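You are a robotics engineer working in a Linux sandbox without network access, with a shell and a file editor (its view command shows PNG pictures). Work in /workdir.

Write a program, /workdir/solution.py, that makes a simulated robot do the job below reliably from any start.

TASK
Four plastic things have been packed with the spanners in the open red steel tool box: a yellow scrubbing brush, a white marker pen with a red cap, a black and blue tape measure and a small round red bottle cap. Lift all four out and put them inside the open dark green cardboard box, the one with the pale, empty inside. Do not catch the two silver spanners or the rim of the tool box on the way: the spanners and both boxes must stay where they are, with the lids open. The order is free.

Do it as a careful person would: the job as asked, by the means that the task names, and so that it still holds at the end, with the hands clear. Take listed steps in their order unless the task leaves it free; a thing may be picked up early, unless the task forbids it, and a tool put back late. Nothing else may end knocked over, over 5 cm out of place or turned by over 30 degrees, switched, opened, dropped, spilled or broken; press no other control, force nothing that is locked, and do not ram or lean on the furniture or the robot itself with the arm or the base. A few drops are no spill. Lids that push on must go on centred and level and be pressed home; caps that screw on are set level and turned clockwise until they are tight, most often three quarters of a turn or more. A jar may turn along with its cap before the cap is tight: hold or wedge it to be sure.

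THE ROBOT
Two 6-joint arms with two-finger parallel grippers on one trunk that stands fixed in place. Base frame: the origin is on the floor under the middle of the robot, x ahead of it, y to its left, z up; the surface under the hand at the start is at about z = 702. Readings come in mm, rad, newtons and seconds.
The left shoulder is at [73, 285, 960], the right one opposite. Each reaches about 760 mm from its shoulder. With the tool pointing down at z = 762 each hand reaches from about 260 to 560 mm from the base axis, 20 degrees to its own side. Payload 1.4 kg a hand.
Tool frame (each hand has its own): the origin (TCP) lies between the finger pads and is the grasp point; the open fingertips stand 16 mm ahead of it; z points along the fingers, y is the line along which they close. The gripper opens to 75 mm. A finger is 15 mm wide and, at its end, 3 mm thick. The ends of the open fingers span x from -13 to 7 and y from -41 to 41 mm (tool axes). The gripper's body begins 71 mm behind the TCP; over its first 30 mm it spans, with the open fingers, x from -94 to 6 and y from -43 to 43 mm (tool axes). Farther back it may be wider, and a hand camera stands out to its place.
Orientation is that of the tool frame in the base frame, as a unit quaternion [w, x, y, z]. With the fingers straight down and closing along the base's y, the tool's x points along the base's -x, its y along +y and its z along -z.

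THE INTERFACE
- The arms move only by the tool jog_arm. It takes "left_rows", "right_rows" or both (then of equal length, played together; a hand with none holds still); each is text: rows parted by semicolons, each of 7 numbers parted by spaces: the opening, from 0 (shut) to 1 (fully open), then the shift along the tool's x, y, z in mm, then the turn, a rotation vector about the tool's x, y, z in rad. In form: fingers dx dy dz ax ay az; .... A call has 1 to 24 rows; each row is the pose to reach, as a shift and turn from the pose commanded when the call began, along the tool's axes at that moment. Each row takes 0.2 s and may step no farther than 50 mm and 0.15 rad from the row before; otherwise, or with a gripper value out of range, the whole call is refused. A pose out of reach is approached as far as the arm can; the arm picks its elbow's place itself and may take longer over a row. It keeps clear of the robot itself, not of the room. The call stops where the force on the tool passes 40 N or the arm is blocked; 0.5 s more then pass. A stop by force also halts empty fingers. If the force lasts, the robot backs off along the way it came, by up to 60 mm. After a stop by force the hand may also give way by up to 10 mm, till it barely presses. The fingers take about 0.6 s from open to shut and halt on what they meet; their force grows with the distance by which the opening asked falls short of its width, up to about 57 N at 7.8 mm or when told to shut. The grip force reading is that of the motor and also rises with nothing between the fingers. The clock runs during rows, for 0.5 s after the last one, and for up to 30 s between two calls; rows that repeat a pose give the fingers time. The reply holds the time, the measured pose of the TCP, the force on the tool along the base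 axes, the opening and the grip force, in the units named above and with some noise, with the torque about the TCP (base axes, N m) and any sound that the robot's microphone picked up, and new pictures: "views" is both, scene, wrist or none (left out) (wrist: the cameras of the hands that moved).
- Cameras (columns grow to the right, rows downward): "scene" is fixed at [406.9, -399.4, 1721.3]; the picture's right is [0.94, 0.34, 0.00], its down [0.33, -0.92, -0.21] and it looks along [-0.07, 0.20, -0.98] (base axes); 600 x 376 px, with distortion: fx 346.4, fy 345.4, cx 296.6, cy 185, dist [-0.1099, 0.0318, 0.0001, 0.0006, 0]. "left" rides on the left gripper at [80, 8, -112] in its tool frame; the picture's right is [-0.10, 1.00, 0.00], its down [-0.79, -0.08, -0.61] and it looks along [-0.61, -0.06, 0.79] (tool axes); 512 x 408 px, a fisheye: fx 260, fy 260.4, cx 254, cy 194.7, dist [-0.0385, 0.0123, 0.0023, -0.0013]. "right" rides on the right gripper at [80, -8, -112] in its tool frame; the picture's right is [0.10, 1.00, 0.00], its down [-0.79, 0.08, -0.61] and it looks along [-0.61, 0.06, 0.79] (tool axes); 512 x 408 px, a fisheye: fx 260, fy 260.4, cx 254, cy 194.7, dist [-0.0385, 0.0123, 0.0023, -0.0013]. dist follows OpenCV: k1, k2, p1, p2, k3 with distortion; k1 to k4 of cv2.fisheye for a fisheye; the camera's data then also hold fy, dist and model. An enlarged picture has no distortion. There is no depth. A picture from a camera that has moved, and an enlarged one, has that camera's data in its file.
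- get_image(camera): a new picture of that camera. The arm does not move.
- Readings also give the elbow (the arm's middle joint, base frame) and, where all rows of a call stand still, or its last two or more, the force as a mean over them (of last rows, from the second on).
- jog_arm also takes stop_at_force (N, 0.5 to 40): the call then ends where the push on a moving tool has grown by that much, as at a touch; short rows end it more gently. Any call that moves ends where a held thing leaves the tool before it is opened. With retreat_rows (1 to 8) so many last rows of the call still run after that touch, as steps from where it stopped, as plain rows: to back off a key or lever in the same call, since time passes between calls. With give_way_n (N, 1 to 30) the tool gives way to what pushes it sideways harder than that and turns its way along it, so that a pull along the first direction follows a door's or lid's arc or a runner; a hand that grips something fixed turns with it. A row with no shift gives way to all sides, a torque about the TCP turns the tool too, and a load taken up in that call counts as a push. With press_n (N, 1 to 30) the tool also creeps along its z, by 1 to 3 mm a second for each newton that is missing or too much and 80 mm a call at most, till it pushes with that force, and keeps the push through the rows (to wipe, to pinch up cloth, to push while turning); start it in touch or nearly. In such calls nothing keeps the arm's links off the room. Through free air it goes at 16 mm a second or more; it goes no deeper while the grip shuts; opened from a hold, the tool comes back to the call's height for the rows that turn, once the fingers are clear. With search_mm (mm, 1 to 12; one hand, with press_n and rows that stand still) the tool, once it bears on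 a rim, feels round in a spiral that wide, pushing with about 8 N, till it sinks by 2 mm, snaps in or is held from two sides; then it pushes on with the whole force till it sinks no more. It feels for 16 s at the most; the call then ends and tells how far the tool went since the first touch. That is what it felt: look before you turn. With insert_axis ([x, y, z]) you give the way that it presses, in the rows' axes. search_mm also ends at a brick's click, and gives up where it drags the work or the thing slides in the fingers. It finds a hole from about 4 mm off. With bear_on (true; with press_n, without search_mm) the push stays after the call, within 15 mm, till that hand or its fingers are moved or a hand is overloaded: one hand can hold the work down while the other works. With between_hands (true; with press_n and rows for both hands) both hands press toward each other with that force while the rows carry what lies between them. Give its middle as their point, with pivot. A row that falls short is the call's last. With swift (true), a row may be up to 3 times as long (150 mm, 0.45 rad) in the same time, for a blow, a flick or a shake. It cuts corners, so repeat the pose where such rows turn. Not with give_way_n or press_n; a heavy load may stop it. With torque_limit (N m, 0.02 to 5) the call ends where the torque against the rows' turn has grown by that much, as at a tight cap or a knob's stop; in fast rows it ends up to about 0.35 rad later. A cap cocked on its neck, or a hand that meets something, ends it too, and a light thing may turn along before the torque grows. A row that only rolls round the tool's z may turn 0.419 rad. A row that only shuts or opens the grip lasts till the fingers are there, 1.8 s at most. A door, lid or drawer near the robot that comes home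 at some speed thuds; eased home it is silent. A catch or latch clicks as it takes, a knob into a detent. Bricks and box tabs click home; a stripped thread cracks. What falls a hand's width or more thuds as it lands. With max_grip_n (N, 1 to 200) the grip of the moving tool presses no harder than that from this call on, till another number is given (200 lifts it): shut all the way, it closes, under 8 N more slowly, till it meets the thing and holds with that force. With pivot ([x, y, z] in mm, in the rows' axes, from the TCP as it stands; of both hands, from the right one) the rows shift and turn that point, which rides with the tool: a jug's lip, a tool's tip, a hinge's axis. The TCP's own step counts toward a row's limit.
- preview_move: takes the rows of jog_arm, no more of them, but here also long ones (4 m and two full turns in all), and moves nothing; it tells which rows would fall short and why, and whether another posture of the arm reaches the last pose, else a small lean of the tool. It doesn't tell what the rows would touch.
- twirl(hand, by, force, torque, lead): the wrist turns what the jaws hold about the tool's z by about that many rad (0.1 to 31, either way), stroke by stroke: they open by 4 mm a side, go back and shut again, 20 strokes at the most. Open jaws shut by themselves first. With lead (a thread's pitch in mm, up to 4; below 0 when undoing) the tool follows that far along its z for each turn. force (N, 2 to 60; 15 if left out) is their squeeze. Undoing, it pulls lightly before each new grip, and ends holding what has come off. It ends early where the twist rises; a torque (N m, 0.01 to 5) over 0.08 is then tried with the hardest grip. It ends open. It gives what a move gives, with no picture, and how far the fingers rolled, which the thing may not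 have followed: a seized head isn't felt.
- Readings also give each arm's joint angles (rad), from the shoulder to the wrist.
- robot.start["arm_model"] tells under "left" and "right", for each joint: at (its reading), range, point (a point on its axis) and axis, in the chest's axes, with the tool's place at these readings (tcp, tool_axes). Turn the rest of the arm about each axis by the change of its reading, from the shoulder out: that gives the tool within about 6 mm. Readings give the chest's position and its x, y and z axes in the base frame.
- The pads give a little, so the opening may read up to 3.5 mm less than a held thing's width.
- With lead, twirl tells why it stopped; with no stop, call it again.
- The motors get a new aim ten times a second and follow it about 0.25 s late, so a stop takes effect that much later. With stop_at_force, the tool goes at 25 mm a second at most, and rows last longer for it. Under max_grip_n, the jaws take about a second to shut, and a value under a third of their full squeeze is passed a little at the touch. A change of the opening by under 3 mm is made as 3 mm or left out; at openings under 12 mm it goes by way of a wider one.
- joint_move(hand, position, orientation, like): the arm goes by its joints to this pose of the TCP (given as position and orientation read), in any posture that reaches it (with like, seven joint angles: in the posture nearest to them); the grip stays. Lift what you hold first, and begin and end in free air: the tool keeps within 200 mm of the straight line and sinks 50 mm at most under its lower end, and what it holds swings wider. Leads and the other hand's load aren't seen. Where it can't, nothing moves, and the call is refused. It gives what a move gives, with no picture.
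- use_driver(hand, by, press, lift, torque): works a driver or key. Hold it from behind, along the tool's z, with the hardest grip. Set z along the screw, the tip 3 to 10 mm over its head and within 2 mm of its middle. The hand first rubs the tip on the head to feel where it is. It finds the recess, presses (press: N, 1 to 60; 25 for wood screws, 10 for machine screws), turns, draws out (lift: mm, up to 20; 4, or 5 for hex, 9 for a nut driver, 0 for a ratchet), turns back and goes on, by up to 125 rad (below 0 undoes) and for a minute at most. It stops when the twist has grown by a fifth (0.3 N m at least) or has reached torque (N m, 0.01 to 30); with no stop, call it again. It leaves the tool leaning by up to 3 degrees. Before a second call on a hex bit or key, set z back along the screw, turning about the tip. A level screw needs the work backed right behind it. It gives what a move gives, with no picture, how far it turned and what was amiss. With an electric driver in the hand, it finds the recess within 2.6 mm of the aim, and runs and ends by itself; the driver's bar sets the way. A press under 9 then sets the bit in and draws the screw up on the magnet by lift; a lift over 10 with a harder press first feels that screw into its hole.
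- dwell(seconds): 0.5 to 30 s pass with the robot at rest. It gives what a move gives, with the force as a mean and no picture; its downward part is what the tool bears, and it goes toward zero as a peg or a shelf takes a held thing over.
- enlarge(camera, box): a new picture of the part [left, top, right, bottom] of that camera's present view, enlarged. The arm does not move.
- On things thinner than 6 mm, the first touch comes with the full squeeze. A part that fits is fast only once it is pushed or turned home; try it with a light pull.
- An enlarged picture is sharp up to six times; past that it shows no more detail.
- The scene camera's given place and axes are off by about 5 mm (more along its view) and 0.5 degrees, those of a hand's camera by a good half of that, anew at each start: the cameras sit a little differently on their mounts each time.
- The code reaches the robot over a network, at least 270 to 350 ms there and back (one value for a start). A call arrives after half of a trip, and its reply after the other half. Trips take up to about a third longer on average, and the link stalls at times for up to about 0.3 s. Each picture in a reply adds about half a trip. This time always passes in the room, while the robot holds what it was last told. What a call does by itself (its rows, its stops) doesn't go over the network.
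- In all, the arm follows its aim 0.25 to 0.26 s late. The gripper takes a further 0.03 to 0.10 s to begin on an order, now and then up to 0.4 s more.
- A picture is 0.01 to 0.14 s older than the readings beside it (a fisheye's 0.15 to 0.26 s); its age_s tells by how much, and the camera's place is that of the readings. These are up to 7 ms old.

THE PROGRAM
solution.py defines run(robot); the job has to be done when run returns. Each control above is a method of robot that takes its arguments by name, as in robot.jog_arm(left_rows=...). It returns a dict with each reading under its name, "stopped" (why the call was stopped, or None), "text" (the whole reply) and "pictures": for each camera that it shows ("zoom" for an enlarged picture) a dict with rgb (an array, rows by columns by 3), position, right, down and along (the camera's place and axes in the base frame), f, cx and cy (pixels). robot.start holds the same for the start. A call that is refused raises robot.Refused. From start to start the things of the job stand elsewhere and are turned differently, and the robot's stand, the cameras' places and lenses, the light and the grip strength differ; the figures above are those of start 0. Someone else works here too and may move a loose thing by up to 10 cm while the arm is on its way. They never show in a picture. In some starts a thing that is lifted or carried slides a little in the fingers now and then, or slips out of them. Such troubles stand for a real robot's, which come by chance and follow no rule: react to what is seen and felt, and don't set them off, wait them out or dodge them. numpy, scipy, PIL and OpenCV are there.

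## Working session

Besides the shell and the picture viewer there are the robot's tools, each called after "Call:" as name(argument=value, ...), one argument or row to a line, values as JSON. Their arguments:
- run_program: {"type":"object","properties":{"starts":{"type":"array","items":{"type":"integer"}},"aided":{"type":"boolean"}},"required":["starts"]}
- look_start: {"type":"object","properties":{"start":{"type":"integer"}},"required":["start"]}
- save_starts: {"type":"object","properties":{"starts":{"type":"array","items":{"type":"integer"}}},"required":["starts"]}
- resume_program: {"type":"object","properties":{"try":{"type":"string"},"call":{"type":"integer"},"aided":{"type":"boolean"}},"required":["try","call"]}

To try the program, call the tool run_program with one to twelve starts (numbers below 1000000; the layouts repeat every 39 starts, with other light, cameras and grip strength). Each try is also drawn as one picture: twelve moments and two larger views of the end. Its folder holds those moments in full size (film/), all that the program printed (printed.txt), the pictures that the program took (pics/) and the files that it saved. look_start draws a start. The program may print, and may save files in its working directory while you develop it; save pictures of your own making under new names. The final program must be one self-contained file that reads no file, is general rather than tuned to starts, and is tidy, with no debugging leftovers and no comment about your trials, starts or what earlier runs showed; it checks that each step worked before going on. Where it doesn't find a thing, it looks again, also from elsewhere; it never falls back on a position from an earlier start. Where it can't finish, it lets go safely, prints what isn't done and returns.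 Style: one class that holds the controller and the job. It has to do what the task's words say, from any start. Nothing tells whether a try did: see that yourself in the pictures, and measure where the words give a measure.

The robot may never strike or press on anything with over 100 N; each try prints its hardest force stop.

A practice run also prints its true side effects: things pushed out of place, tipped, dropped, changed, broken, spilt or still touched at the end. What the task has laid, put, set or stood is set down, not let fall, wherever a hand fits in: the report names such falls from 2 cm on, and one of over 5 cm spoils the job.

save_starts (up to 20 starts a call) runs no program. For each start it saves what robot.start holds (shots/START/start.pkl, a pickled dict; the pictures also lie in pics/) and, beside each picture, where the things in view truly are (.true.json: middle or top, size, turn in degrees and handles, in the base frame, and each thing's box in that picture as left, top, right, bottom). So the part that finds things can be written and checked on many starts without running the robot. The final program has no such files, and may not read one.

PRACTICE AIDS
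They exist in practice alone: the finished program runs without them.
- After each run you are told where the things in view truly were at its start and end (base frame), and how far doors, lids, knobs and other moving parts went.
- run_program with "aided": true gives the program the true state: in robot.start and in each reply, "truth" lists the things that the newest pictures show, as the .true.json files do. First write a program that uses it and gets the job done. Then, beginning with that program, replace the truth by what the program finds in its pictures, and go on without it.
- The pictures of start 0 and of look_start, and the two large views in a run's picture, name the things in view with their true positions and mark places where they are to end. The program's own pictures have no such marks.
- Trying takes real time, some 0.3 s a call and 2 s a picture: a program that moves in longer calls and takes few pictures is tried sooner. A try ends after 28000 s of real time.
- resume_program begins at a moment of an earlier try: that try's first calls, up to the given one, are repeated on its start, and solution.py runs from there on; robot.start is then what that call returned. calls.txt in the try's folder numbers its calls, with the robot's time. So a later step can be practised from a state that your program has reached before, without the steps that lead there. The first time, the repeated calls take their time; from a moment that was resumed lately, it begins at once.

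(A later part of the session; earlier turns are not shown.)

View /workdir/v/a.png

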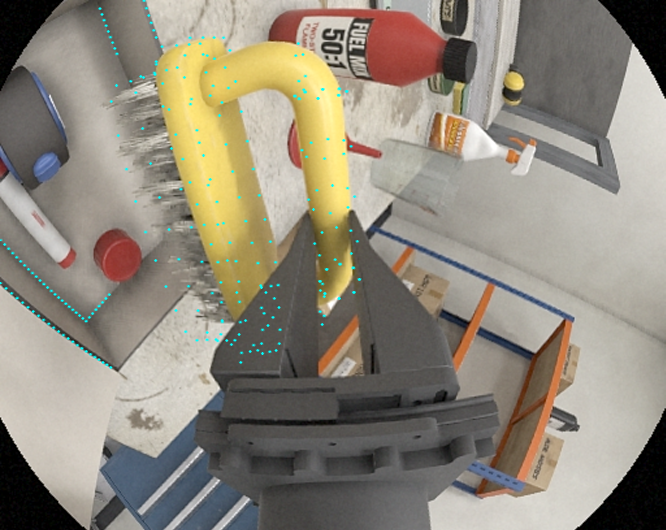

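```bash
cd /workdir && wc -l src/*.py && cat src/d_plan.py
```

```text
   401 src/a_geom.py
   418 src/b_see.py
   179 src/c_ctrl.py
   467 src/d_plan.py
   320 src/e_look.py
   243 src/f_act.py
  2028 total

    # ------------------------------------------------------------------------------------------ room to move

    def surroundings(self, hand, without=()):
        """Everything that this arm must keep off, as solids."""
        level = FLOOR if len(self.boxes) == 2 else 910      # keep high until the bench has been mapped
        solids = [solid(shift(), (-2000, -2000, 0), (2000, 2000, level), tag='floor')] + TRUNK
        for name, T in self.boxes.items():
            solids += BOXES[name].solids(T)
        for name, T in self.things.items():
            if name not in without:
                solids += thing_solids(name, T, 'packed' if self.place_of(T) == 'card' else name)
        for T in self.bottles:
            solids += thing_solids('bottle', T)
        return solids + (arm_solids(other_than(hand), self.joints(other_than(hand))) if hand else [])

    def room(self, hand, opening, solids, load=None, target=None, floor=6.0):
        """A function from joint angles to the gap left to each solid. load: balls that ride with the tool.
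        Gaps that are narrow on purpose (to the floor, to the target) are credited with an allowance."""
        balls = hand_balls(hand, opening) + ([load] if load is not None else [])
        tags = np.array([s.tag for s in solids])
        allowance = np.zeros((4 + len(balls), len(solids)), np.float32)
        allowance[0, tags == 'trunk'] = FAR
        allowance[4, tags == 'floor'] = floor
        allowance[4, np.isin(tags, SPANNERS)] = 5
        allowance[4:6, tags == target] = 8
        allowance[8:, tags == 'floor'] = floor + 3 + SLIDE
        allowance[8:, np.isin(tags, TO_MOVE + ('card',))] = 5
        allowance[8:, np.isin(tags, SPANNERS)] = SLIDE
        allowance[4:, tags == 'packed'] = NUDGE
        allowance[8:, tags == 'packed'] = NUDGE + 5

        def measure(q):
            links = link_poses(hand, np.atleast_2d(q))
            groups = list(zip(links, LINK_BALLS)) + [(links[-1], b) for b in balls]
            return np.minimum(gaps(groups, solids) + allowance, FAR).min(1)
        return measure

    def room_with(self, grasp):
        """The room for a hand with a load, which may hang lower than it was taken."""
        lower = inverse(grasp.origin) @ shift(z=-SLIDE) @ grasp.origin
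        load = np.vstack([balls_of(grasp.name, grasp.carried @ T) for T in (shift(), lower)])
        return self.room(grasp.hand, grasp.hold.width, self.surroundings(grasp.hand, (grasp.name,)), load)

    def room_now(self, hand, target=None):
        """The room for the hand as it is, with what it holds."""
        arm = self.arms[hand]
        if arm.held:
            return self.room_with(arm.held)
        return self.room(hand, arm.grip * FULL_OPENING, self.surroundings(hand), target=target)

    def slack(self, hand, q):
        """How far these true joint angles are from a limit, from full stretch, or from folding over the shoulder."""
        read = self.as_read(hand, q)
        bend = np.maximum(np.minimum(read[..., 2], q[..., 2] + 0.1) - STRAIGHT, 0)
        upper, fore, wrist = np.moveaxis(np.cumsum(read[..., 1:4], -1), -1, 0)
        out = 20 + 264 * np.sin(upper) + 245 * np.sin(fore) - 60 * np.cos(fore) + 74 * np.sin(wrist)
        return np.min([np.minimum(read - LIMITS[:, 0], LIMITS[:, 1] - read).min(-1), 0.65 * bend ** 2 - 0.05,
                       (out - 110) / 200], axis=0)

    def rate(self, hand, tools, room):
        """Joint angles for the tool poses and what it costs to stand there (infinite where it can't be done)."""
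        q = joints_for(hand, tools)
        slack = self.slack(hand, q)
        cost = np.full(len(q), np.inf)
        able = slack > 0.06
        if able.any():
            gap = room(q[able])
            cost[able] = np.where(gap.min(1) > 5, risk(gap).sum(1) + (0.12 / slack[able]) ** 2, np.inf)
        return q, cost

    # --------------------------------------------------------------------------------------------------- paths

    def way_out(self, hand, q, room):
        """Steps from a tight spot up into open space, by a beam search that keeps the gaps wide."""
        trails, costs = q[None, None], np.zeros(1)
        for _ in range(32):
            if room(trails[0, -1]).min() > 32 or tool_pose(hand, trails[0, -1])[2, 3] > 1060:
                break
            parent = np.arange(240) % len(trails)
            step = RANDOM.normal(size=(240, 6)) * [4, 4, 3, 2 * DEG, 2 * DEG, 2.5 * DEG] + [0, 0, 7, 0, 0, 0]
            step[:len(trails)] = [0, 0, 9, 0, 0, 0]
            s = step.T
            tools = shift(*s[:3]) @ tool_pose(hand, trails[parent, -1]) @ turn(0, s[3]) @ turn(1, s[4]) @ turn(2, s[5])
            new = joints_for(hand, tools)
            slack = self.slack(hand, new)
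            cost = (0.7 * costs[parent] + risk(room(new)).sum(1) + (0.08 / np.maximum(slack, 0.002)) ** 2
                    - 0.04 * s[2])
            best = np.argsort(cost)[:16]
            trails, costs = np.concatenate([trails[parent[best]], new[best, None]], 1), cost[best]
        return trails[0]

    def bridge(self, hand, start, goal, room):
        """A route between two open spots, by trees grown from both ends; None if none is found."""
        need = min(room(start).min() - 1, room(goal).min() - 1, 24)
        trees = [[[start]], [[goal]]]

        def grow(tree, aim):
            route = min(tree, key=lambda r: np.linalg.norm((r[-1] - aim) * LEVER))
            line = resample([route[-1], aim], 14)[1:]
            free = np.cumprod((room(line).min(1) > need) & (self.slack(hand, line) > 0)).sum()
            tree += [route + [line[i]] for i in range(free - 1, -1, -5)]
            return route + [line[free - 1]] if free else route, free == len(line)

        for attempt in range(1500):
            side = attempt % 2
            spread = RANDOM.normal(size=6) * [0.4, 0.5, 0.4, 0.5, 0.4, 0.5] * RANDOM.uniform(0.2, 1.3)
            aim = start + RANDOM.uniform() * (goal - start) + spread - [0, 0.3, 0, 0.15, 0, 0]
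            route = grow(trees[side], aim)[0] if attempt else [start]
            back, met = grow(trees[1 - side], route[-1])
            if met:
                return np.array(back + route[::-1] if side else route + back[::-1])
            need = max(need * 0.998, min(need, 8))
        return None

    def shorten(self, hand, path, room):
        """Straighten stretches of the path, some joints at a time, wherever that leaves room enough."""
        def ease(q):
            return np.minimum(np.c_[room(q).min(1), 200 * self.slack(hand, q)], 30)

        for _ in range(3):
            path = resample(path, 12)
            before = ease(path)
            for _ in range(40):
                i, j = np.sort(RANDOM.choice(len(path), 2, replace=False)) + [0, 1]
                joints = RANDOM.uniform(size=6) < RANDOM.uniform(0.3, 1.3)
                trial = np.where(joints, np.linspace(path[i], path[j - 1], j - i), path[i:j])
                if (ease(trial) > before[i:j] - 0.01).all():
                    path[i:j] = trial
        return path

    def relax(self, hand, path, room, rounds, loaded=False):
        """Pull the path short and smooth while pushing it away from obstacles and joint limits."""
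        if loaded:
            fence = ConvexHull(np.vstack([self.footprints(), tool_pose(hand, path[0])[:2, 3]])).equations
            up = tool_pose(hand, path[0])[2, :3]

        def field(q):
            gap = room(q)
            cost = risk(gap, 22).sum(1) + (0.08 / np.maximum(self.slack(hand, q), 0.01)) ** 2
            if loaded:      # carry over the boxes, and upright
                tools = tool_pose(hand, q)
                beyond = (tools[:, :2, 3] @ fence[:, :2].T + fence[:, 2]).max(1) + 40
                cost += (np.maximum(beyond, 0) / 35) ** 2 + 4 * (1 - tools[:, 2, :3] @ up)
            return cost, gap.min()

        def total(p):
            length = np.linalg.norm(np.diff(p, axis=0) * LEVER, axis=1).sum()
            cost, tightest = field(resample(p, 5))
            return (cost[1:] + cost[:-1] + 1).mean() * length, tightest

        (cost, tightest), stride, history = total(path), 4.0, [np.inf] * 15
        for _ in range(rounds):
            trial, history = resample(path, 10), history + [cost]
            n = len(trial) - 2
            if n < 1 or cost > 0.98 * history[-16]:
                break
            probes = trial[1:-1, None] + np.vstack([np.zeros(6), np.diag(0.7 / LEVER)])
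            values = field(probes.reshape(-1, 6))[0].reshape(n, 7)
            slope = (values[:, 1:] - values[:, :1]) / 0.7
            slope -= np.diff(trial * LEVER, 2, axis=0) * (0.5 + np.minimum(values[:, :1], 1.5)) / 100
            along = (trial[2:] - trial[:-2]) * LEVER
            slope -= along * ((slope * along).sum(1) / ((along ** 2).sum(1) + 1e-6))[:, None]
            slope /= np.maximum(np.linalg.norm(slope, axis=1, keepdims=True) / 0.4, 1)
            step = np.linalg.solve(RANDOM.uniform(2.02, 2.4) * np.eye(n) - np.eye(n, k=1) - np.eye(n, k=-1), slope)
            trial[1:-1] -= stride * step / max(np.linalg.norm(step, axis=1).max(), 1e-6) / LEVER
            trial_cost, trial_tightest = total(trial)
            if trial_cost < cost and trial_tightest >= min(tightest, 8) - 0.01:
                path, cost, tightest, stride = trial, trial_cost, trial_tightest, min(stride * 1.4, 16)
            else:
                stride = stride / 2 if stride > 1 else 6.0
        return path

    def is_clear(self, hand, path, room, gap=5):
        """Does the path keep within reach and leave this gap, or about as much as its ends do?"""
        path = resample(path, 4)
        left, slack = room(path).min(1), self.slack(hand, path)
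        return left.min() > min(left[0] - 2, left[-1] - 2, gap) and slack.min() > min(slack[0] - 0.005, 0)

    def route(self, hand, start, goal, room, loaded=False):
        """A clear path in true joint angles; None if none is found."""
        if self.slack(hand, goal) < 0:
            return None
        line = resample([start, goal], 5)
        if len(line) < 30 and self.is_clear(hand, line, room, 8):
            return self.relax(hand, line, room, 30)
        for _ in range(2):
            head, tail = self.way_out(hand, start, room), self.way_out(hand, goal, room)
            middle = self.bridge(hand, head[-1], tail[-1], room)
            if middle is not None:
                path = self.shorten(hand, np.vstack([head, middle, tail[::-1]]), room)
                path = resample(self.relax(hand, path, room, 60, loaded), 5)
                for i in range(len(path) - 8, 0, -12):      # each tight stretch once more, by itself
                    a, b = max(i - 24, 0), i + 8
                    if room(path[a:b]).min() < 22:
                        stretch = resample(self.relax(hand, path[a:b], room, 25, loaded), 5)
                        path = np.vstack([path[:a], stretch, path[b:]])
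                if self.is_clear(hand, path, room):
                    return path
        return None

    def path_to(self, hand, goal, room, loaded=False):
        path = self.route(hand, self.joints(hand), goal, room, loaded)
        if path is None:
            raise RuntimeError(f'there is no clear path for the {hand} arm')
        return path

    def bend(self, hand, path, goal, room):
        """The path, changed to end at a new goal and to suit what has just been seen."""
        bent = self.relax(hand, resample(path + np.linspace(0, 1, len(path))[:, None] * (goal - path[-1]), 3), room, 20)
        return bent if self.is_clear(hand, bent, room) else self.path_to(hand, goal, room)

    # ------------------------------------------------------------------------------------- grasps and places

    def grasps(self, name, T, hand, without=(), spare=24, lift=0):
        """The good ways for this hand to take the thing at T, best first.
        spare: how much wider than the thing the fingers open; lift: how far their tips keep off the floor."""
        others = self.surroundings(None, (*without, name))
        solids, level, found = others + thing_solids(name, T), level_of(name, T), []
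        for h in SHAPES[name].holds:
            axis, point = T[:3, :3] @ h.axis, apply(T, h.point)[0]
            if abs(axis[2]) > 0.5 or sum(h is miss for miss in self.misses) > 1:       # it has failed twice
                continue
            opening = min(h.width + spare, FULL_OPENING)
            flip, skew, roll, pitch = grid((-90, 90), h.skews, h.rolls, range(-50, 31, 10)) * DEG
            square = np.sign(flip) * np.arcsin(axis[2]) if h.flat else roll
            tools, squared = (shift(*point) @ turn(2, np.arctan2(axis[1], axis[0]) + flip + a) @ DOWN @ turn(0, b)
                              @ turn(1, pitch) @ shift(1, 0, -6) for a, b in ((skew, roll), (0, square)))
            tips = hand_balls(hand, opening)[0]
            rise = level + 1.5 + min(lift, point[2] - level - 4) - (apply(tools, tips)[..., 2] - tips[:, 3]).min(1)
            rise = shift(z=rise if point[2] < level + 14 else np.maximum(rise, 0))
            tools, carried = rise @ tools, inverse(rise @ squared) @ T      # the pads square the thing as they shut
            room = self.room(hand, opening, solids, target=name, floor=FAR)
            q, cost = self.rate(hand, tools, room)
            if h.drop:      # coming in from the side instead, the fingers are apt to knock it round
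                cost += 10 * np.isinf(self.rate(hand, shift(z=h.drop) @ tools, room)[1])
            cost += (h.cost + lift + (pitch / (40 * DEG)) ** 2 + (skew / (9 * DEG)) ** 2
                     + 2 * (roll / max(max(h.rolls) * DEG, 0.1)) ** 2
                     + (roll / (36 * DEG)) ** 8)        # pads that are far off square can twist the thing round
            shut = gaps([(tools, np.vstack(hand_balls(hand, h.width)[:2]))], others[1:]).min((1, 2))
            found += [Record(name=name, hand=hand, hold=h, opening=opening, tool=tools[i], q=q[i], cost=cost[i],
                             carried=carried[i], origin=T)      # nothing else may come between the fingers
                      for i in np.flatnonzero(np.isfinite(cost) & (shut > -1))]
        return sorted(found, key=lambda g: g.cost)

    def choice_of_grasps(self, name, T, without=(), count=14, extra=0):
        """For each hand some good grasps that differ, with an extra cost on each."""
        choice = []
        for hand in HANDS:
            kept, found = [], self.grasps(name, T, hand, without)
            if not found or found[0].cost > AWKWARD / 2:
                found += [g for spare, lift in ((12, 0), (24, 4), (12, 4), (24, 9))
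                          for g in self.grasps(name, T, hand, without, spare, lift)]
            found.sort(key=lambda g: g.cost)
            while found and len(kept) < count:
                kept.append(found[0])
                offsets = np.array([g.carried for g in found]) - found[0].carried
                apart = np.linalg.norm(offsets / [0.42, 0.42, 0.42, 18], axis=(1, 2))
                found = [g for g, distance in zip(found, apart) if distance > 1]
            for g in kept:
                g.cost += extra + (self.arms[hand].seen_at is None)
            choice += kept
        return sorted(choice, key=lambda g: g.cost)

    def spots(self, name, T, box, without=(), stack=False):
        """Poses in which the thing, lying as it does at T, fits on the floor of a box, and what each costs.
        With stack it may also go on top of a low thing, which is the worse the more easily it tips."""
        half, poses = np.array(BOXES[box].half) - [10, 7], []
        *steps, yaw_step = (18, 7, 15) if box == 'card' else (18, 25, 30)
        for yaw in np.arange(0, 360, yaw_step) * DEG:
            outline = apply(turn(2, yaw) @ attitude_of(T), corners_of(name))[:, :2]
            low, high = -half - outline.min(0), half - outline.max(0)
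            if (low < high).all():
                x, y = grid(*[np.linspace(a, b, int((b - a) / step) + 2) for a, b, step in zip(low, high, steps)])
                poses.append(planar(x, y, yaw))
        poses = RANDOM.permutation(np.concatenate(poses))
        if box == 'card' and name in self.berths:       # try many close to the place that was meant for it
            close = planar(*(self.berths[name] + RANDOM.normal(size=(450, 3)) * [9, 6, 7 * DEG]).T)
            outlines = apply(close @ attitude_of(T), corners_of(name))[..., :2]
            poses = np.vstack([close[(np.abs(outlines) < CARD_HALF).all((1, 2))], poses])
        poses = set_down(name, self.boxes[box] @ poses @ attitude_of(T), FLOOR)
        solids, found = self.surroundings(None, (*without, name)), []
        leeway = [SHAPES[name].leeway + 2 * (s.tag == 'packed') for s in solids[1:]]
        size, barred = np.ptp(apply(attitude_of(T), corners_of(name)), axis=0), np.ones(len(poses), bool)
        for rise in (0, 8, 20, 24, 33) if stack else (0,):
            gap = gaps([(shift(z=rise) @ poses, filling_of(name))], solids[1:])[:, 0]
            free = np.flatnonzero(barred & (gap.min(1) > 0))[:300 if rise else 900]
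            extra = 20 + 2 * rise * (size[2] / size[:2].min()) ** 2 if rise else 0
            found.append((shift(z=rise) @ poses[free], risk(gap[free] + leeway).sum(1) + extra))
            barred &= gap.min(1) <= 0
        return *map(np.concatenate, zip(*found)), solids

    def releases(self, grasp):
        """Poses of the tool, in the frame of the thing at rest, from which it can be let go; each with its cost."""
        name, T = grasp.name, grasp.origin
        tool, tips = T @ inverse(grasp.carried), hand_balls(grasp.hand, grasp.hold.width + 12)[0]
        level = planar(*T[:2, 3], np.arctan2(-tool[0, 1], tool[1, 1]), T[2, 3])
        for roll, pitch in [(0, 0), (0, -10), (0, 10)] + [(roll, 0) for roll in SHAPES[name].leans]:
            lean = level @ turn(0, roll * DEG) @ turn(1, pitch * DEG) @ inverse(level)
            lowest = min(level_of(name, lean @ T), apply(lean @ tool, tips)[:, 2].min() - 2)
            yield inverse(T) @ shift(z=level_of(name, T) - lowest) @ lean @ tool, abs(roll) / 8 + abs(pitch) / 3

    def placings(self, grasps, poses, costs, solids):
        """For each pose of the thing, the cheapest of the grasps that can set it down there; best first."""
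        best, lowest = {}, np.full(len(poses), np.inf)
        for g in grasps:
            room = self.room(g.hand, g.hold.width + 12, solids, floor=FAR)
            for release, extra in self.releases(g):
                todo = np.flatnonzero(lowest > costs + g.cost + extra + 2)
                if len(todo):
                    tools = poses[todo] @ release
                    q, cost = self.rate(g.hand, tools, room)
                    cost += costs[todo] + g.cost + extra + 0.15 * np.abs(q - g.q).max(1)
                    for k in np.flatnonzero(cost < lowest[todo]):
                        best[todo[k]] = Record(grasp=g, thing=poses[todo[k]], tool=tools[k], q=q[k], cost=cost[k])
                        lowest[todo[k]] = cost[k]
        return sorted(best.values(), key=lambda p: p.cost)

    def options(self, name, box, without=(), stack=False):
        """Ways to move the thing into a box, best first."""
        T = self.things[name]
        return self.placings(self.choice_of_grasps(name, T, without), *self.spots(name, T, box, without, stack))

    def refuges(self, held, boxes):
        """Ways to set a load down in these boxes, in any attitude that suits how it hangs now, best first;
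        and last of all where it was taken."""
        name, ways = held.name, []
        for box, (i, rest) in product(boxes, enumerate(SHAPES[name].rests)):
            cost = 10 * bool(i) + 40 * (box == 'steel')
            grasp = Record(**{**vars(held), 'origin': set_down(name, rest, FLOOR), 'cost': cost})
            ways += self.placings([grasp], *self.spots(name, rest, box, stack=box == 'card'))[:2]
        return sorted(ways, key=lambda way: way.cost) + [Record(thing=held.origin, q=held.q, cost=np.inf)]

    def prospects(self, name, without, stack):
        """Ways to pack the thing; if it is hard to take, also those that a shift to a handier place may open up."""
        T = self.things.get(name, shift())
        spots = self.spots(name, T, 'card', without, stack)
        grasps = self.choice_of_grasps(name, T, without) if name in self.things else []
        ways = self.placings(grasps, *spots)
        if ways and ways[0].grasp.cost < AWKWARD:
            return ways
        handy = set_down(name, self.boxes['card'] @ attitude_of(T), FLOOR)
        return self.placings(grasps + self.choice_of_grasps(name, handy, TO_MOVE, 4, AWKWARD), *spots)

    def leave_room(self, options, later, stack=False):
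        """The option that is cheapest once the things that come later have been fitted in as well, and that cost."""
        names, lists = [options[0].grasp.name], [options]
        for name in later:
            ways = self.prospects(name, names, stack)
            if ways:
                names, lists = names + [name], lists + [ways]
        lists = [ways[:100] + ways[100::len(ways) // 300 + 1] for ways in lists]

        def hindrance(first, second):
            ways = lists[second]
            solids = [s for way in lists[first] for s in thing_solids(names[first], way.thing)]
            tools, grasp = np.array([way.tool for way in ways]), ways[0].grasp
            groups = [(np.array([way.thing for way in ways]), filling_of(names[second]))]
            groups += [(tools, balls) for balls in hand_balls(grasp.hand, grasp.hold.width + 12)[:3]]
            gap = gaps(groups, solids).reshape(len(ways), len(groups), len(lists[first]), -1).min(3).T
            of_thing, of_hand = gap[:, 0], gap[:, 1:].min(1) + NUDGE
            leeway = min(SHAPES[names[i]].leeway for i in (first, second)) + 2
            return risk(np.minimum(of_thing + leeway, of_hand)) + CLASH * ((of_thing < 0.5) | (of_hand < 7.5))

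        order = sorted(range(len(names)), key=lambda i: TO_FIND.index(names[i]))       # the bulkiest first
        picks, costs = np.zeros((1, 0), int), np.zeros(1)
        for n, i in enumerate(order):
            total = costs[:, None] + [way.cost for way in lists[i]]
            for column, j in enumerate(order[:n]):
                total += (hindrance(j, i) if j < i else hindrance(i, j).T)[picks[:, column]]
            rows, new = np.unravel_index(np.argsort(total, axis=None)[:6000], total.shape)
            picks, costs = np.c_[picks[rows], new], total[rows, new]
        for i, pick in zip(order, picks[0]):
            berth = inverse(self.boxes['card']) @ lists[i][pick].thing
            self.berths[names[i]] = np.r_[berth[:2, 3], yaw_of(berth)]
        DEBUG('pack', [(names[i][:4], round(float(lists[i][k].cost), 1)) for i, k in zip(order, picks[0])], costs[0])
        return lists[0][picks[0, order.index(0)]], costs[0]

    def best_repacking(self, name, packed, within):
        """A move within the green box that brings the cost of packing this thing under that; None if none does."""
        found = [(None, within)]
        for other in packed:
            ways = self.options(name, 'card', (other,), stack=True) and self.options(other, 'card')
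            if ways:
                found.append(self.leave_room(ways, [name], stack=True))
        return min(found, key=lambda pair: pair[1])[0]

    def drags(self, name, hand):
        """Ways to slide the thing along under the shut fingertips: the tool's poses, and where the thing ends."""
        T, solids = self.things[name], self.surroundings(None, (name,))
        corners, tips = apply(T, corners_of(name)), hand_balls(hand, 0)[0]
        top = np.r_[corners[:, :2].mean(0), corners[:, 2].max()]
        room = self.room(hand, 0, solids, floor=FAR)

        def touching(p):
            x, y, yaw, roll, pitch = p.T
            tools = turn(2, yaw) @ DOWN @ turn(0, roll) @ turn(1, pitch)
            points = apply(tools, tips)
            weight = np.exp(points[..., 2:].min(1, keepdims=True) - points[..., 2:])
            return shift(x, y, 1.5) @ shift(*(top - (points * weight).sum(1) / weight.sum(1)).T) @ tools

        def ease(p):
            q = joints_for(hand, shift(z=HOVER / 2) @ touching(p))
            return -(risk(room(q)).sum(1) + risk(100 * self.slack(hand, q), 12) + (p ** 2) @ [0.04, 0.04, 0, 2, 2])

        guesses = RANDOM.uniform(-1, 1, (3000, 5)) * [3, 3, np.pi, 0.9, 0.7]
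        first = climb(ease, guesses, np.array([2, 2, 0.3, 0.15, 0.15]), 14, 200)[0]
        others, part, ways = [s for s in solids if s.tag != 'floor'], np.linspace(0, 1, 8)[:, None], []
        _, width, height = np.ptp(apply(attitude_of(T), corners_of(name)), axis=0)
        for length, heading in product((40, 65, 90), np.arange(0, 360, 20) * DEG):
            stroke = length * np.array([np.cos(heading), np.sin(heading)])
            things = shift(*(part * stroke).T) @ T
            gap = gaps([(things, filling_of(name))], others)[:, 0]
            if (gap > np.minimum(gap[0] - 1, 12)).all():
                strokes = [touching(first + part * np.r_[stroke, 0, -upright * first[3:]])
                           for upright in (0, 0.25, 0.5, 0.75, 1)]
                costs = [self.rate(hand, shift(z=HOVER / 2) @ tools, room)[1].max() for tools in strokes]
                tipping = (height / width * np.sin(heading - yaw_of(T))) ** 4
                ways.append(Record(name=name, hand=hand, tools=strokes[np.argmin(costs)], thing=things[-1],
                                   cost=min(costs) + risk(gap[4:].min()) + length / 60 + tipping))
        return ways

    def needs_righting(self, name):
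        return name == 'brush' and self.things[name][2, 2] < 0.9

    def rightings(self, name):
        """Ways to set the toppled brush down in the tool box so nearly upright that it rocks onto its bristles."""
        T = self.things[name]
        tilted = turn(0, np.sign(T[2, 1]) * 26 * DEG)
        return self.placings(self.choice_of_grasps(name, T), *self.spots(name, tilted, 'steel'))

    def best_shift(self, name, within, without=()):
        """A drag, or a move within the tool box, that brings the cost of packing the thing under this; or None."""
        T = self.things[name]
        shifts = self.rightings(name) if self.needs_righting(name) else self.options(name, 'steel')
        if name != 'brush':
            shifts += [drag for hand in HANDS for drag in self.drags(name, hand)]
        spots, tried, best, limit = None, [T], None, RASH + 2 * self.tries[name]
        size = np.ptp(corners_of(name)[:, 0]) / 2 * (name not in ROUND)
        for way in sorted(shifts, key=lambda way: way.cost):
            end = settled(name, way.thing)
            apart = [np.linalg.norm((end - other)[:2] * [size, 0, size, 1]) for other in tried]
            if len(tried) <= 40 and way.cost < min(limit, within - 4) and min(apart) > 14 + size / 4:
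                tried.append(end)
                spots = spots or self.spots(name, end, 'card', without)
                grasps = [g for g in self.choice_of_grasps(name, end, count=5) if way.cost + g.cost < within]
                way.after = min([then.cost for then in self.placings(grasps, *spots)], default=np.inf)
                if way.cost + way.after < within:
                    best, within = way, way.cost + way.after
        return best

    def viewpoint(self, hand, points):
        """Joint angles of a roomy pose from which the hand's camera sees most of the points, and that share."""
        solids, arm = self.surroundings(hand), self.arms[hand]
        yaw, roll, pitch, far = RANDOM.uniform((-np.pi, -0.8, -0.8, 210), (np.pi, 0.8, 0.8, 380), (3000, 4)).T
        tools = (shift(*points[RANDOM.integers(len(points), size=3000)].T) @ turn(2, yaw) @ DOWN @ turn(0, roll)
                 @ turn(1, pitch) @ shift(0.26 * far - 80, 0, 112 - 0.97 * far))
        room = self.room(hand, FULL_OPENING, solids)
        q, cost = self.rate(hand, tools, lambda q: room(q) - (12 if arm.seen_at is None else 0))
        cost += 0.3 * np.abs(q - self.joints(hand)).max(1) + far / 400
        points = points[RANDOM.permutation(len(points))[:150]]
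        options = [(np.inf, None, 0)]
        for i in np.argsort(cost)[:min(150, np.isfinite(cost).sum())]:
            view = Record(pose=tools[i] @ arm.mount, lens=self.robot.start['pictures'][hand])
            share = in_sight(view, points, solids + hand_solids(tools[i], FULL_OPENING)).mean()
            options.append((cost[i] - 6 * share, q[i], share))
        return min(options, key=lambda option: option[0])[1:]
```

```bash
cd /workdir && cat src/e_look.py
```

```text
    # ------------------------------------------------------------------------- where the hand truly is

    def hand_view(self, hand, picture):
        view = view_of(picture, self.balance[hand])
        view.pose = self.tool(hand) @ self.arms[hand].mount
        return view

    def blockers(self, hand, without=(), tool=None):
        """What may stand between this hand's camera and the floor."""
        tool, held = self.tool(hand) if tool is None else tool, self.arms[hand].held
        return (self.surroundings(hand, without)[1:] + hand_solids(tool, self.opening(hand))
                + (thing_solids(held.name, tool @ held.carried) if held and held.name not in without else []))

    def has_sight(self, hand, q, place):
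        """Would the hand's camera see enough of the place, at these joint angles, to tell where it is?"""
        chart, tool = self.charts[place], tool_pose(hand, q)
        if place == 'card':
            marks = apply(self.boxes[place], BOXES[place].edges[0, ::3] * [0.96, 0.96, 1])
        else:
            marks = self.floor_points(place, 1)
            marks = marks[np.linalg.norm(marks - tool[:3, 3], axis=1) < 450]
            marks = marks[in_sight(chart.view, marks, chart.blockers)]
        view = Record(pose=tool @ self.arms[hand].mount, lens=self.robot.start['pictures'][hand])
        return in_sight(view, marks, self.blockers(hand, tool=tool)).sum() >= 40

    def locate(self, hand, picture, place):
        return self.watch_box(hand, picture) if place == 'card' else self.register(hand, picture, self.charts[place])

    def doubt_now(self, hand):
        """The covariance of the arm's error, which grows with the change of posture since the last look."""
        arm = self.arms[hand]
        moved = 0 if arm.seen_at is None else np.linalg.norm((self.read_joints(hand) - arm.seen_at) * LEVER)
        return arm.doubt + np.diag((ARM_DOUBT * (0.03 + min(moved / 1600, 0.25))) ** 2)

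    def fit_arm(self, hand, picture, points, uv, prior, doubt):
        """The arm's error that best explains why the points show at uv, and the doubt that is left."""
        arm, view = self.arms[hand], view_of(picture)

        def shown(error):
            view.pose = self.tool(hand, error) @ arm.mount
            return pixels(view, points).ravel()

        error = arm.error
        for _ in range(5):
            now = shown(error)
            slope = np.array([shown(error + step) - now for step in np.diag(ARM_DOUBT / 50)]).T / (ARM_DOUBT / 50)
            miss = uv.ravel() - now
            weight = min(25 / len(points), 1) / (1 + (miss / max(2 * np.median(np.abs(miss)), 1.5)) ** 2)
            left = inverse((slope.T * weight) @ slope + inverse(doubt))
            error = error + left @ ((slope.T * weight) @ miss + inverse(doubt) @ (prior - error))
        return error, left

    def register(self, hand, picture, chart):
        """Put the arm's error right by matching the ground in the picture with a chart of it. False if it fails."""
        arm, q = self.arms[hand], self.read_joints(hand)
        prior, doubt = arm.error, self.doubt_now(hand)
        for step, size, reach in ((2.5, 8, 20 if arm.seen_at is None else 11), (1.8, 8, 5), (1.25, 10, 3)):
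            view = self.hand_view(hand, picture)
            old = sheet_of(chart.view, chart.frame, chart.half, step, chart.blockers)
            new = sheet_of(view, chart.frame, chart.half, step, self.blockers(hand))
            points, seen = matches(old, new, size, reach)
            agree = np.zeros(len(points), bool)
            if len(points) >= 8:
                agree = cv2.findHomography(points[:, :2], seen[:, :2], cv2.RANSAC, 1.3 * step)[1].ravel() > 0
            if agree.sum() < 14:
                arm.error = prior
                DEBUG('register failed', step, len(points), agree.sum())
                return False
            arm.error, left = self.fit_arm(hand, picture, points[agree], pixels(view, seen[agree]), prior, doubt)
        arm.doubt, arm.seen_at = left, q
        DEBUG('register', agree.sum(), (self.tool(hand) - self.tool(hand, prior))[:3, 3])
        return True

    def watch_box(self, hand, picture):
        """Put the arm's error right by the edges of the green box."""
        arm, q, T = self.arms[hand], self.read_joints(hand), self.boxes['card']
        view, box = self.hand_view(hand, picture), BOXES['card']
        seen, share = trace(view, box.edges, T, self.blockers(hand), (14, 14, 10, 8))
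        points = box.edges[0, ::6]
        DEBUG('box', (seen - T)[:3, 3], share)
        if share < 0.7 or np.linalg.norm(apply(seen, points) - apply(T, points), axis=1).max() > 28:
            return False
        points = points[framed(view, pixels(view, apply(seen, points)))]
        arm.error, arm.doubt = self.fit_arm(hand, picture, apply(T, points), pixels(view, apply(seen, points)),
                                            arm.error, self.doubt_now(hand))
        arm.seen_at = q
        return True

    def watch_things(self, hand, picture, target):
        """Check the plastic things near the target against where they are believed to be."""
        view, place = self.hand_view(hand, picture), self.place_of(self.things[target])
        for name, T in list(self.things.items()):
            if name in TO_MOVE and self.place_of(T) == place:
                seen, agreed = recheck(view, name, T, self.blockers(hand, (name,)), place != 'steel')
                if agreed > (-0.1 if name == target else -0.5) and shift_between(seen, T) < 15:
                    if name == target:      # a close view tells the heading of long things only
                        self.things[name] = seen if name in LONG else shift(*(seen - T)[:3, 3]) @ T
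                elif not any(name == other and shift_between(T, pose) < 5 for other, pose in self.alarms):
                    self.alarms.append((name, T))       # if the survey finds it there after all, it is trusted
                    raise RuntimeError(f'the {name} is not where it was')

    def watch_load(self, hand, picture):
        """Find how the load hangs in the fingers now, for it may have slid, tipped or rolled in them."""
        held, tool, view = self.arms[hand].held, self.tool(hand), self.hand_view(hand, picture)
        self.check_hold(hand)
        if held.name not in SWINGING:
            return
        backdrop = view.pose @ shift(0, -30, 170) @ turn(0, np.pi)
        sheet = sheet_of(view, backdrop, (130, 170), 2.0, hand_solids(tool, self.opening(hand)))
        shape, pivot = SHAPES[held.name], shift(*held.hold.point[0])
        score, spread = scorer(sheet, shape), np.array([3, 3, 4 * DEG, 2 * DEG, 5 * DEG])

        def carried(p):
            x, z, pitch, yaw, roll = p.T
            rolled = held.carried @ pivot @ turn(0, roll) @ inverse(pivot)
            return shift(x, 0, z) @ turn(1, pitch) @ turn(2, yaw) @ rolled

        def likelihood(p):
            return score(tool @ carried(p)) - 15 * ((p / spread / [1, 1, 1, 1, 5]) ** 2).sum(1)

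        best = climb(likelihood, np.outer(np.arange(-56, 57, 8), [0, 0, 0, 0, DEG]), spread, 12, 64)[0]
        DEBUG('load', best / [1, 1, DEG, DEG, DEG], judge(sheet, shape, tool @ carried(best))[2])
        if judge(sheet, shape, tool @ carried(best))[2] > 0.75:
            held.carried = carried(best)

    # ------------------------------------------------------------------------------------- mapping the bench

    def view(self, camera):
        return view_of(self.robot.get_image(camera=camera)['pictures'][camera], self.balance[camera])

    def zoom(self, points):
        """An enlarged view of the scene round these points."""
        scene = view_of(self.robot.start['pictures']['scene'])
        uv, size = pixels(scene, points), np.array(scene.rgb.shape[1::-1])
        uv = uv[(uv > -99).all(1)]
        box = np.r_[np.clip(uv.min(0), 0, size - 40), np.clip(uv.max(0) + 1, 40, size)]
        reply = self.robot.enlarge(camera='scene', box=[int(v) for v in box])
        return view_of(reply['pictures']['zoom'], self.balance['scene'])

    def robot_solids(self):
        return TRUNK + [s for hand in HANDS for s in arm_solids(hand, self.joints(hand))]

    def footprints(self):
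        return np.vstack([apply(T, oblong(*BOXES[name].half, 0))[:, :2] for name, T in self.boxes.items()])

    def box_masks(self):
        """The boxes with all that is in them, and a margin: what shows there does not lie on the bench."""
        masks = []
        for name, T in self.boxes.items():
            x, y = BOXES[name].half
            masks += BOXES[name].solids(T) + [solid(T, (-x, -y, BENCH), (x, y, CARD_RIM))]
        return [Record(**{**vars(s), 'pad': 5}) for s in masks]

    def place_of(self, T):
        for name, box in self.boxes.items():
            if (np.abs((inverse(box) @ T)[:2, 3]) < BOXES[name].half).all():
                return name
        return 'bench'

    def set_out(self):
        """Find the tool box, whose lid stands high, before the arms move."""
        scene = view_of(self.robot.start['pictures']['scene'], self.balance['scene'])
        sheets = [bench_sheet(self.hand_view(hand, self.robot.start['pictures'][hand]), self.blockers(hand))
                  for hand in HANDS]
        for T in box_guesses(BOXES['steel'], bench_sheet(scene, self.robot_solids()), *sheets):
            self.boxes.setdefault('steel', T)

    def map_box(self, name, scene):
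        """Fit the box where it was last seen, or else search the whole bench for it."""
        box, old = BOXES[name], self.boxes.get(name)
        others = [s for other, T in self.boxes.items() if other != name for s in BOXES[other].solids(T)]
        guesses = box_guesses(box, bench_sheet(scene, self.robot_solids()))
        for guess in chain([old] * (name in self.charts), guesses):
            T, view = guess, self.zoom(apply(guess, box.frame))
            for spread in (12, 5):
                blockers = self.robot_solids() + others + box.solids(T @ shift(z=-3))
                T, share = trace(view, box.edges, T, blockers, (spread, spread, 0, spread))
            DEBUG('map', name, guess is not old, T[:2, 3], yaw_of(T) / DEG, share)
            if share > 0.72 and (guess is not old or np.abs(apply(T, box.frame) - apply(old, box.frame)).max() < 8):
                break
        else:
            raise RuntimeError(f'the {name} box is not to be seen')
        if guess is not old:
            for thing, pose in self.things.items():
                if self.place_of(pose) == name:
                    self.things[thing] = T @ inverse(old) @ pose
        self.boxes[name] = T
        self.charts[name] = Record(view=view, frame=T @ shift(z=FLOOR), half=box.half, suspect=None)

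    def map_bench(self, scene):
        """Chart the bench round the boxes. A stray thing can only be where it has changed, or out of sight."""
        low, high = self.footprints().min(0) - 170, self.footprints().max(0) + 170
        frame, half = shift(*(low + high) / 2, BENCH), (high - low) / 2
        blockers = self.surroundings(None)[1:] + self.box_masks()
        before, now = (sheet_of(view, frame, half, 4.0, blockers) for view in (self.first_scene, scene))
        change = now.seen * (blur(np.abs(np.log((now.rgb + 10) / (before.rgb + 10))).max(-1), 1) > 0.2)
        self.charts['bench'] = Record(view=self.zoom(apply(frame, oblong(*half, 0))), frame=frame, half=half,
                                      suspect=np.maximum(cv2.dilate(change, np.ones((21, 21))), 1 - now.seen))

    def find_bottles(self, scene):
        """Whatever could be a tall red bottle beside the boxes; the arms keep off it."""
        tool_box = solid(self.boxes['steel'], (-210, -140, BENCH), (210, 170, 810))
        for _ in range(3):
            sheet = bench_sheet(scene, self.robot_solids() + self.surroundings(None)[1:] + [tool_box], 800.0)
            patches = cv2.erode(np.float32(clue(sheet, 'ruddy') > 0.5), np.ones((5, 5)))
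            clue(sheet, 'dark')[cv2.dilate(patches, np.ones((29, 29))) == 0] = 0      # its dark cap is close to red
            T, area = best_fit(sheet, 'bottle', shift(z=BENCH))
            if area < 1500:
                break
            DEBUG('bottle', T[:2, 3], area)
            self.bottles.append(T)

    def seek(self, place, view, blockers):
        """Hunt in this view of a place for the things that are missing."""
        chart, blockers = self.charts[place], blockers + self.box_masks() * (place == 'bench')
        for name in TO_FIND:
            if name not in self.things and (name in TO_MOVE or place == 'steel'):
                frame = chart.frame @ shift(z=np.ptp(corners_of(name)[:, 2]) / 2)
                known = [s for other, T in self.things.items() for s in thing_solids(other, T)]
                step = 1.0 if place in BOXES else 2.0
                sheet = sheet_of(view, frame, chart.half, step, blockers + known, place != 'steel')
                if chart.suspect is not None:
                    sheet.seen *= cv2.resize(chart.suspect, sheet.seen.shape[::-1])
                T = hunt(sheet, name, chart.frame[2, 3], self.odds.get(name, 0.55))
                if T is not None and self.place_of(T) == place:
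                    if name == 'tape measure' and T[2, 2] < 0.5:
                        T = trace_flat_tape(view, T, blockers + known)
                    self.things[name] = T
                    DEBUG('found', name, place, T[:3, 3], yaw_of(T) / DEG, T[2, 2])

    def missing(self):
        return [name for name in TO_MOVE if name not in self.things]

    def survey(self):
        """Park the arms and find out where everything is now."""
        for hand in HANDS:
            self.park(hand)
        scene = self.view('scene')
        for name in ('card', 'steel'):
            self.map_box(name, scene)
        if self.first_scene is None:
            self.first_scene = scene
            self.find_bottles(scene)
        self.charts.pop('bench', None)
        if any(self.place_of(T) == 'bench' for T in self.things.values()):
            self.map_bench(scene)
        doubtful = {}
        for name, T in list(self.things.items()):
            place, blockers = self.place_of(T), self.robot_solids() + self.surroundings(None, (name,))[1:]
            self.things[name], agreed = recheck(self.charts[place].view, name, T, blockers, place != 'steel')
            if self.upset and place == 'steel' and name in TO_MOVE and (agreed == 1 or name in TWO_FACED):
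                agreed = 0      # a mishap may have changed what this view can't tell
            if agreed < (0.6 if name in TO_MOVE else 0.4) or shift_between(self.things[name], T) > 6:
                doubtful[name] = self.things.pop(name), agreed
        self.upset, fixtures = False, self.robot_solids() + self.surroundings(None, TO_FIND)[1:]
        for place in ('steel', 'card'):
            self.seek(place, self.charts[place].view, fixtures)
        for name, (T, agreed) in doubtful.items():
            if agreed > 0.15:
                self.things.setdefault(name, T)
        if self.missing() and scene is not self.first_scene:
            if 'bench' not in self.charts:
                self.map_bench(scene)
            self.seek('bench', self.charts['bench'].view, fixtures)
        for chart in self.charts.values():
            chart.blockers = self.robot_solids() + self.surroundings(None)[1:]
        for place in self.charts:
            self.look_round(place)

    def floor_points(self, place, height=10):
        chart = self.charts[place]
        return apply(chart.frame, grid(*[np.arange(20 - h, h - 19, 15) for h in chart.half], (height,)).T)

    def look_round(self, place):
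        """Look for missing things with a hand's camera, in the parts of a place that the scene camera can't see."""
        chart, points = self.charts[place], self.floor_points(place)
        if place == 'bench':
            points = points[[self.place_of(shift(*point)) == place for point in points]]
        points = points[~in_sight(chart.view, points, chart.blockers)]
        for _ in range(3):
            if not self.missing() or len(points) < 3:
                return
            hand, q, share = max(((hand, *self.viewpoint(hand, points)) for hand in HANDS), key=lambda v: v[2])
            if not share:
                return
            self.get_bearings(hand)
            self.park(other_than(hand))
            self.go(hand, q, look=True)
            picture = self.reading['pictures'][hand]
            if self.locate(hand, picture, place):
                view = self.hand_view(hand, picture)
                self.seek(place, view, self.blockers(hand, TO_FIND))
                points = points[~in_sight(view, points, self.blockers(hand))]

    def fit_camera(self, hand):
        """Find how the camera sits on the hand, from the outline of the open fingers."""
        arm, view = self.arms[hand], self.view(hand)
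        view.pose = arm.mount
        fingers, share = trace(view, FINGER_EDGES, shift(), [], (6, 6, 6, 0.3))
        DEBUG('fingers', fingers[:3, 3], share)
        arm.fitted = share > 0.6 and np.abs(fingers[:3, 3]).max() < 18
        if arm.fitted:
            arm.mount = inverse(fingers) @ arm.mount

    def get_bearings(self, hand):
        """Before an arm first works close to things, learn its error from a roomy look into the tool box."""
        chart, points = self.charts['steel'], self.floor_points('steel')
        if not self.arms[hand].fitted and self.opening(hand) > FULL_OPENING - 1:
            self.fit_camera(hand)
        for _ in range(3):
            if self.arms[hand].seen_at is not None:
                return
            self.park(other_than(hand))
            q = self.viewpoint(hand, points[in_sight(chart.view, points, chart.blockers)])[0]
            if q is not None:
                self.go(hand, q, look=True)
                self.register(hand, self.reading['pictures'][hand], chart)
        if self.arms[hand].seen_at is None:
            raise RuntimeError(f'the {hand} hand does not see where it is')
```

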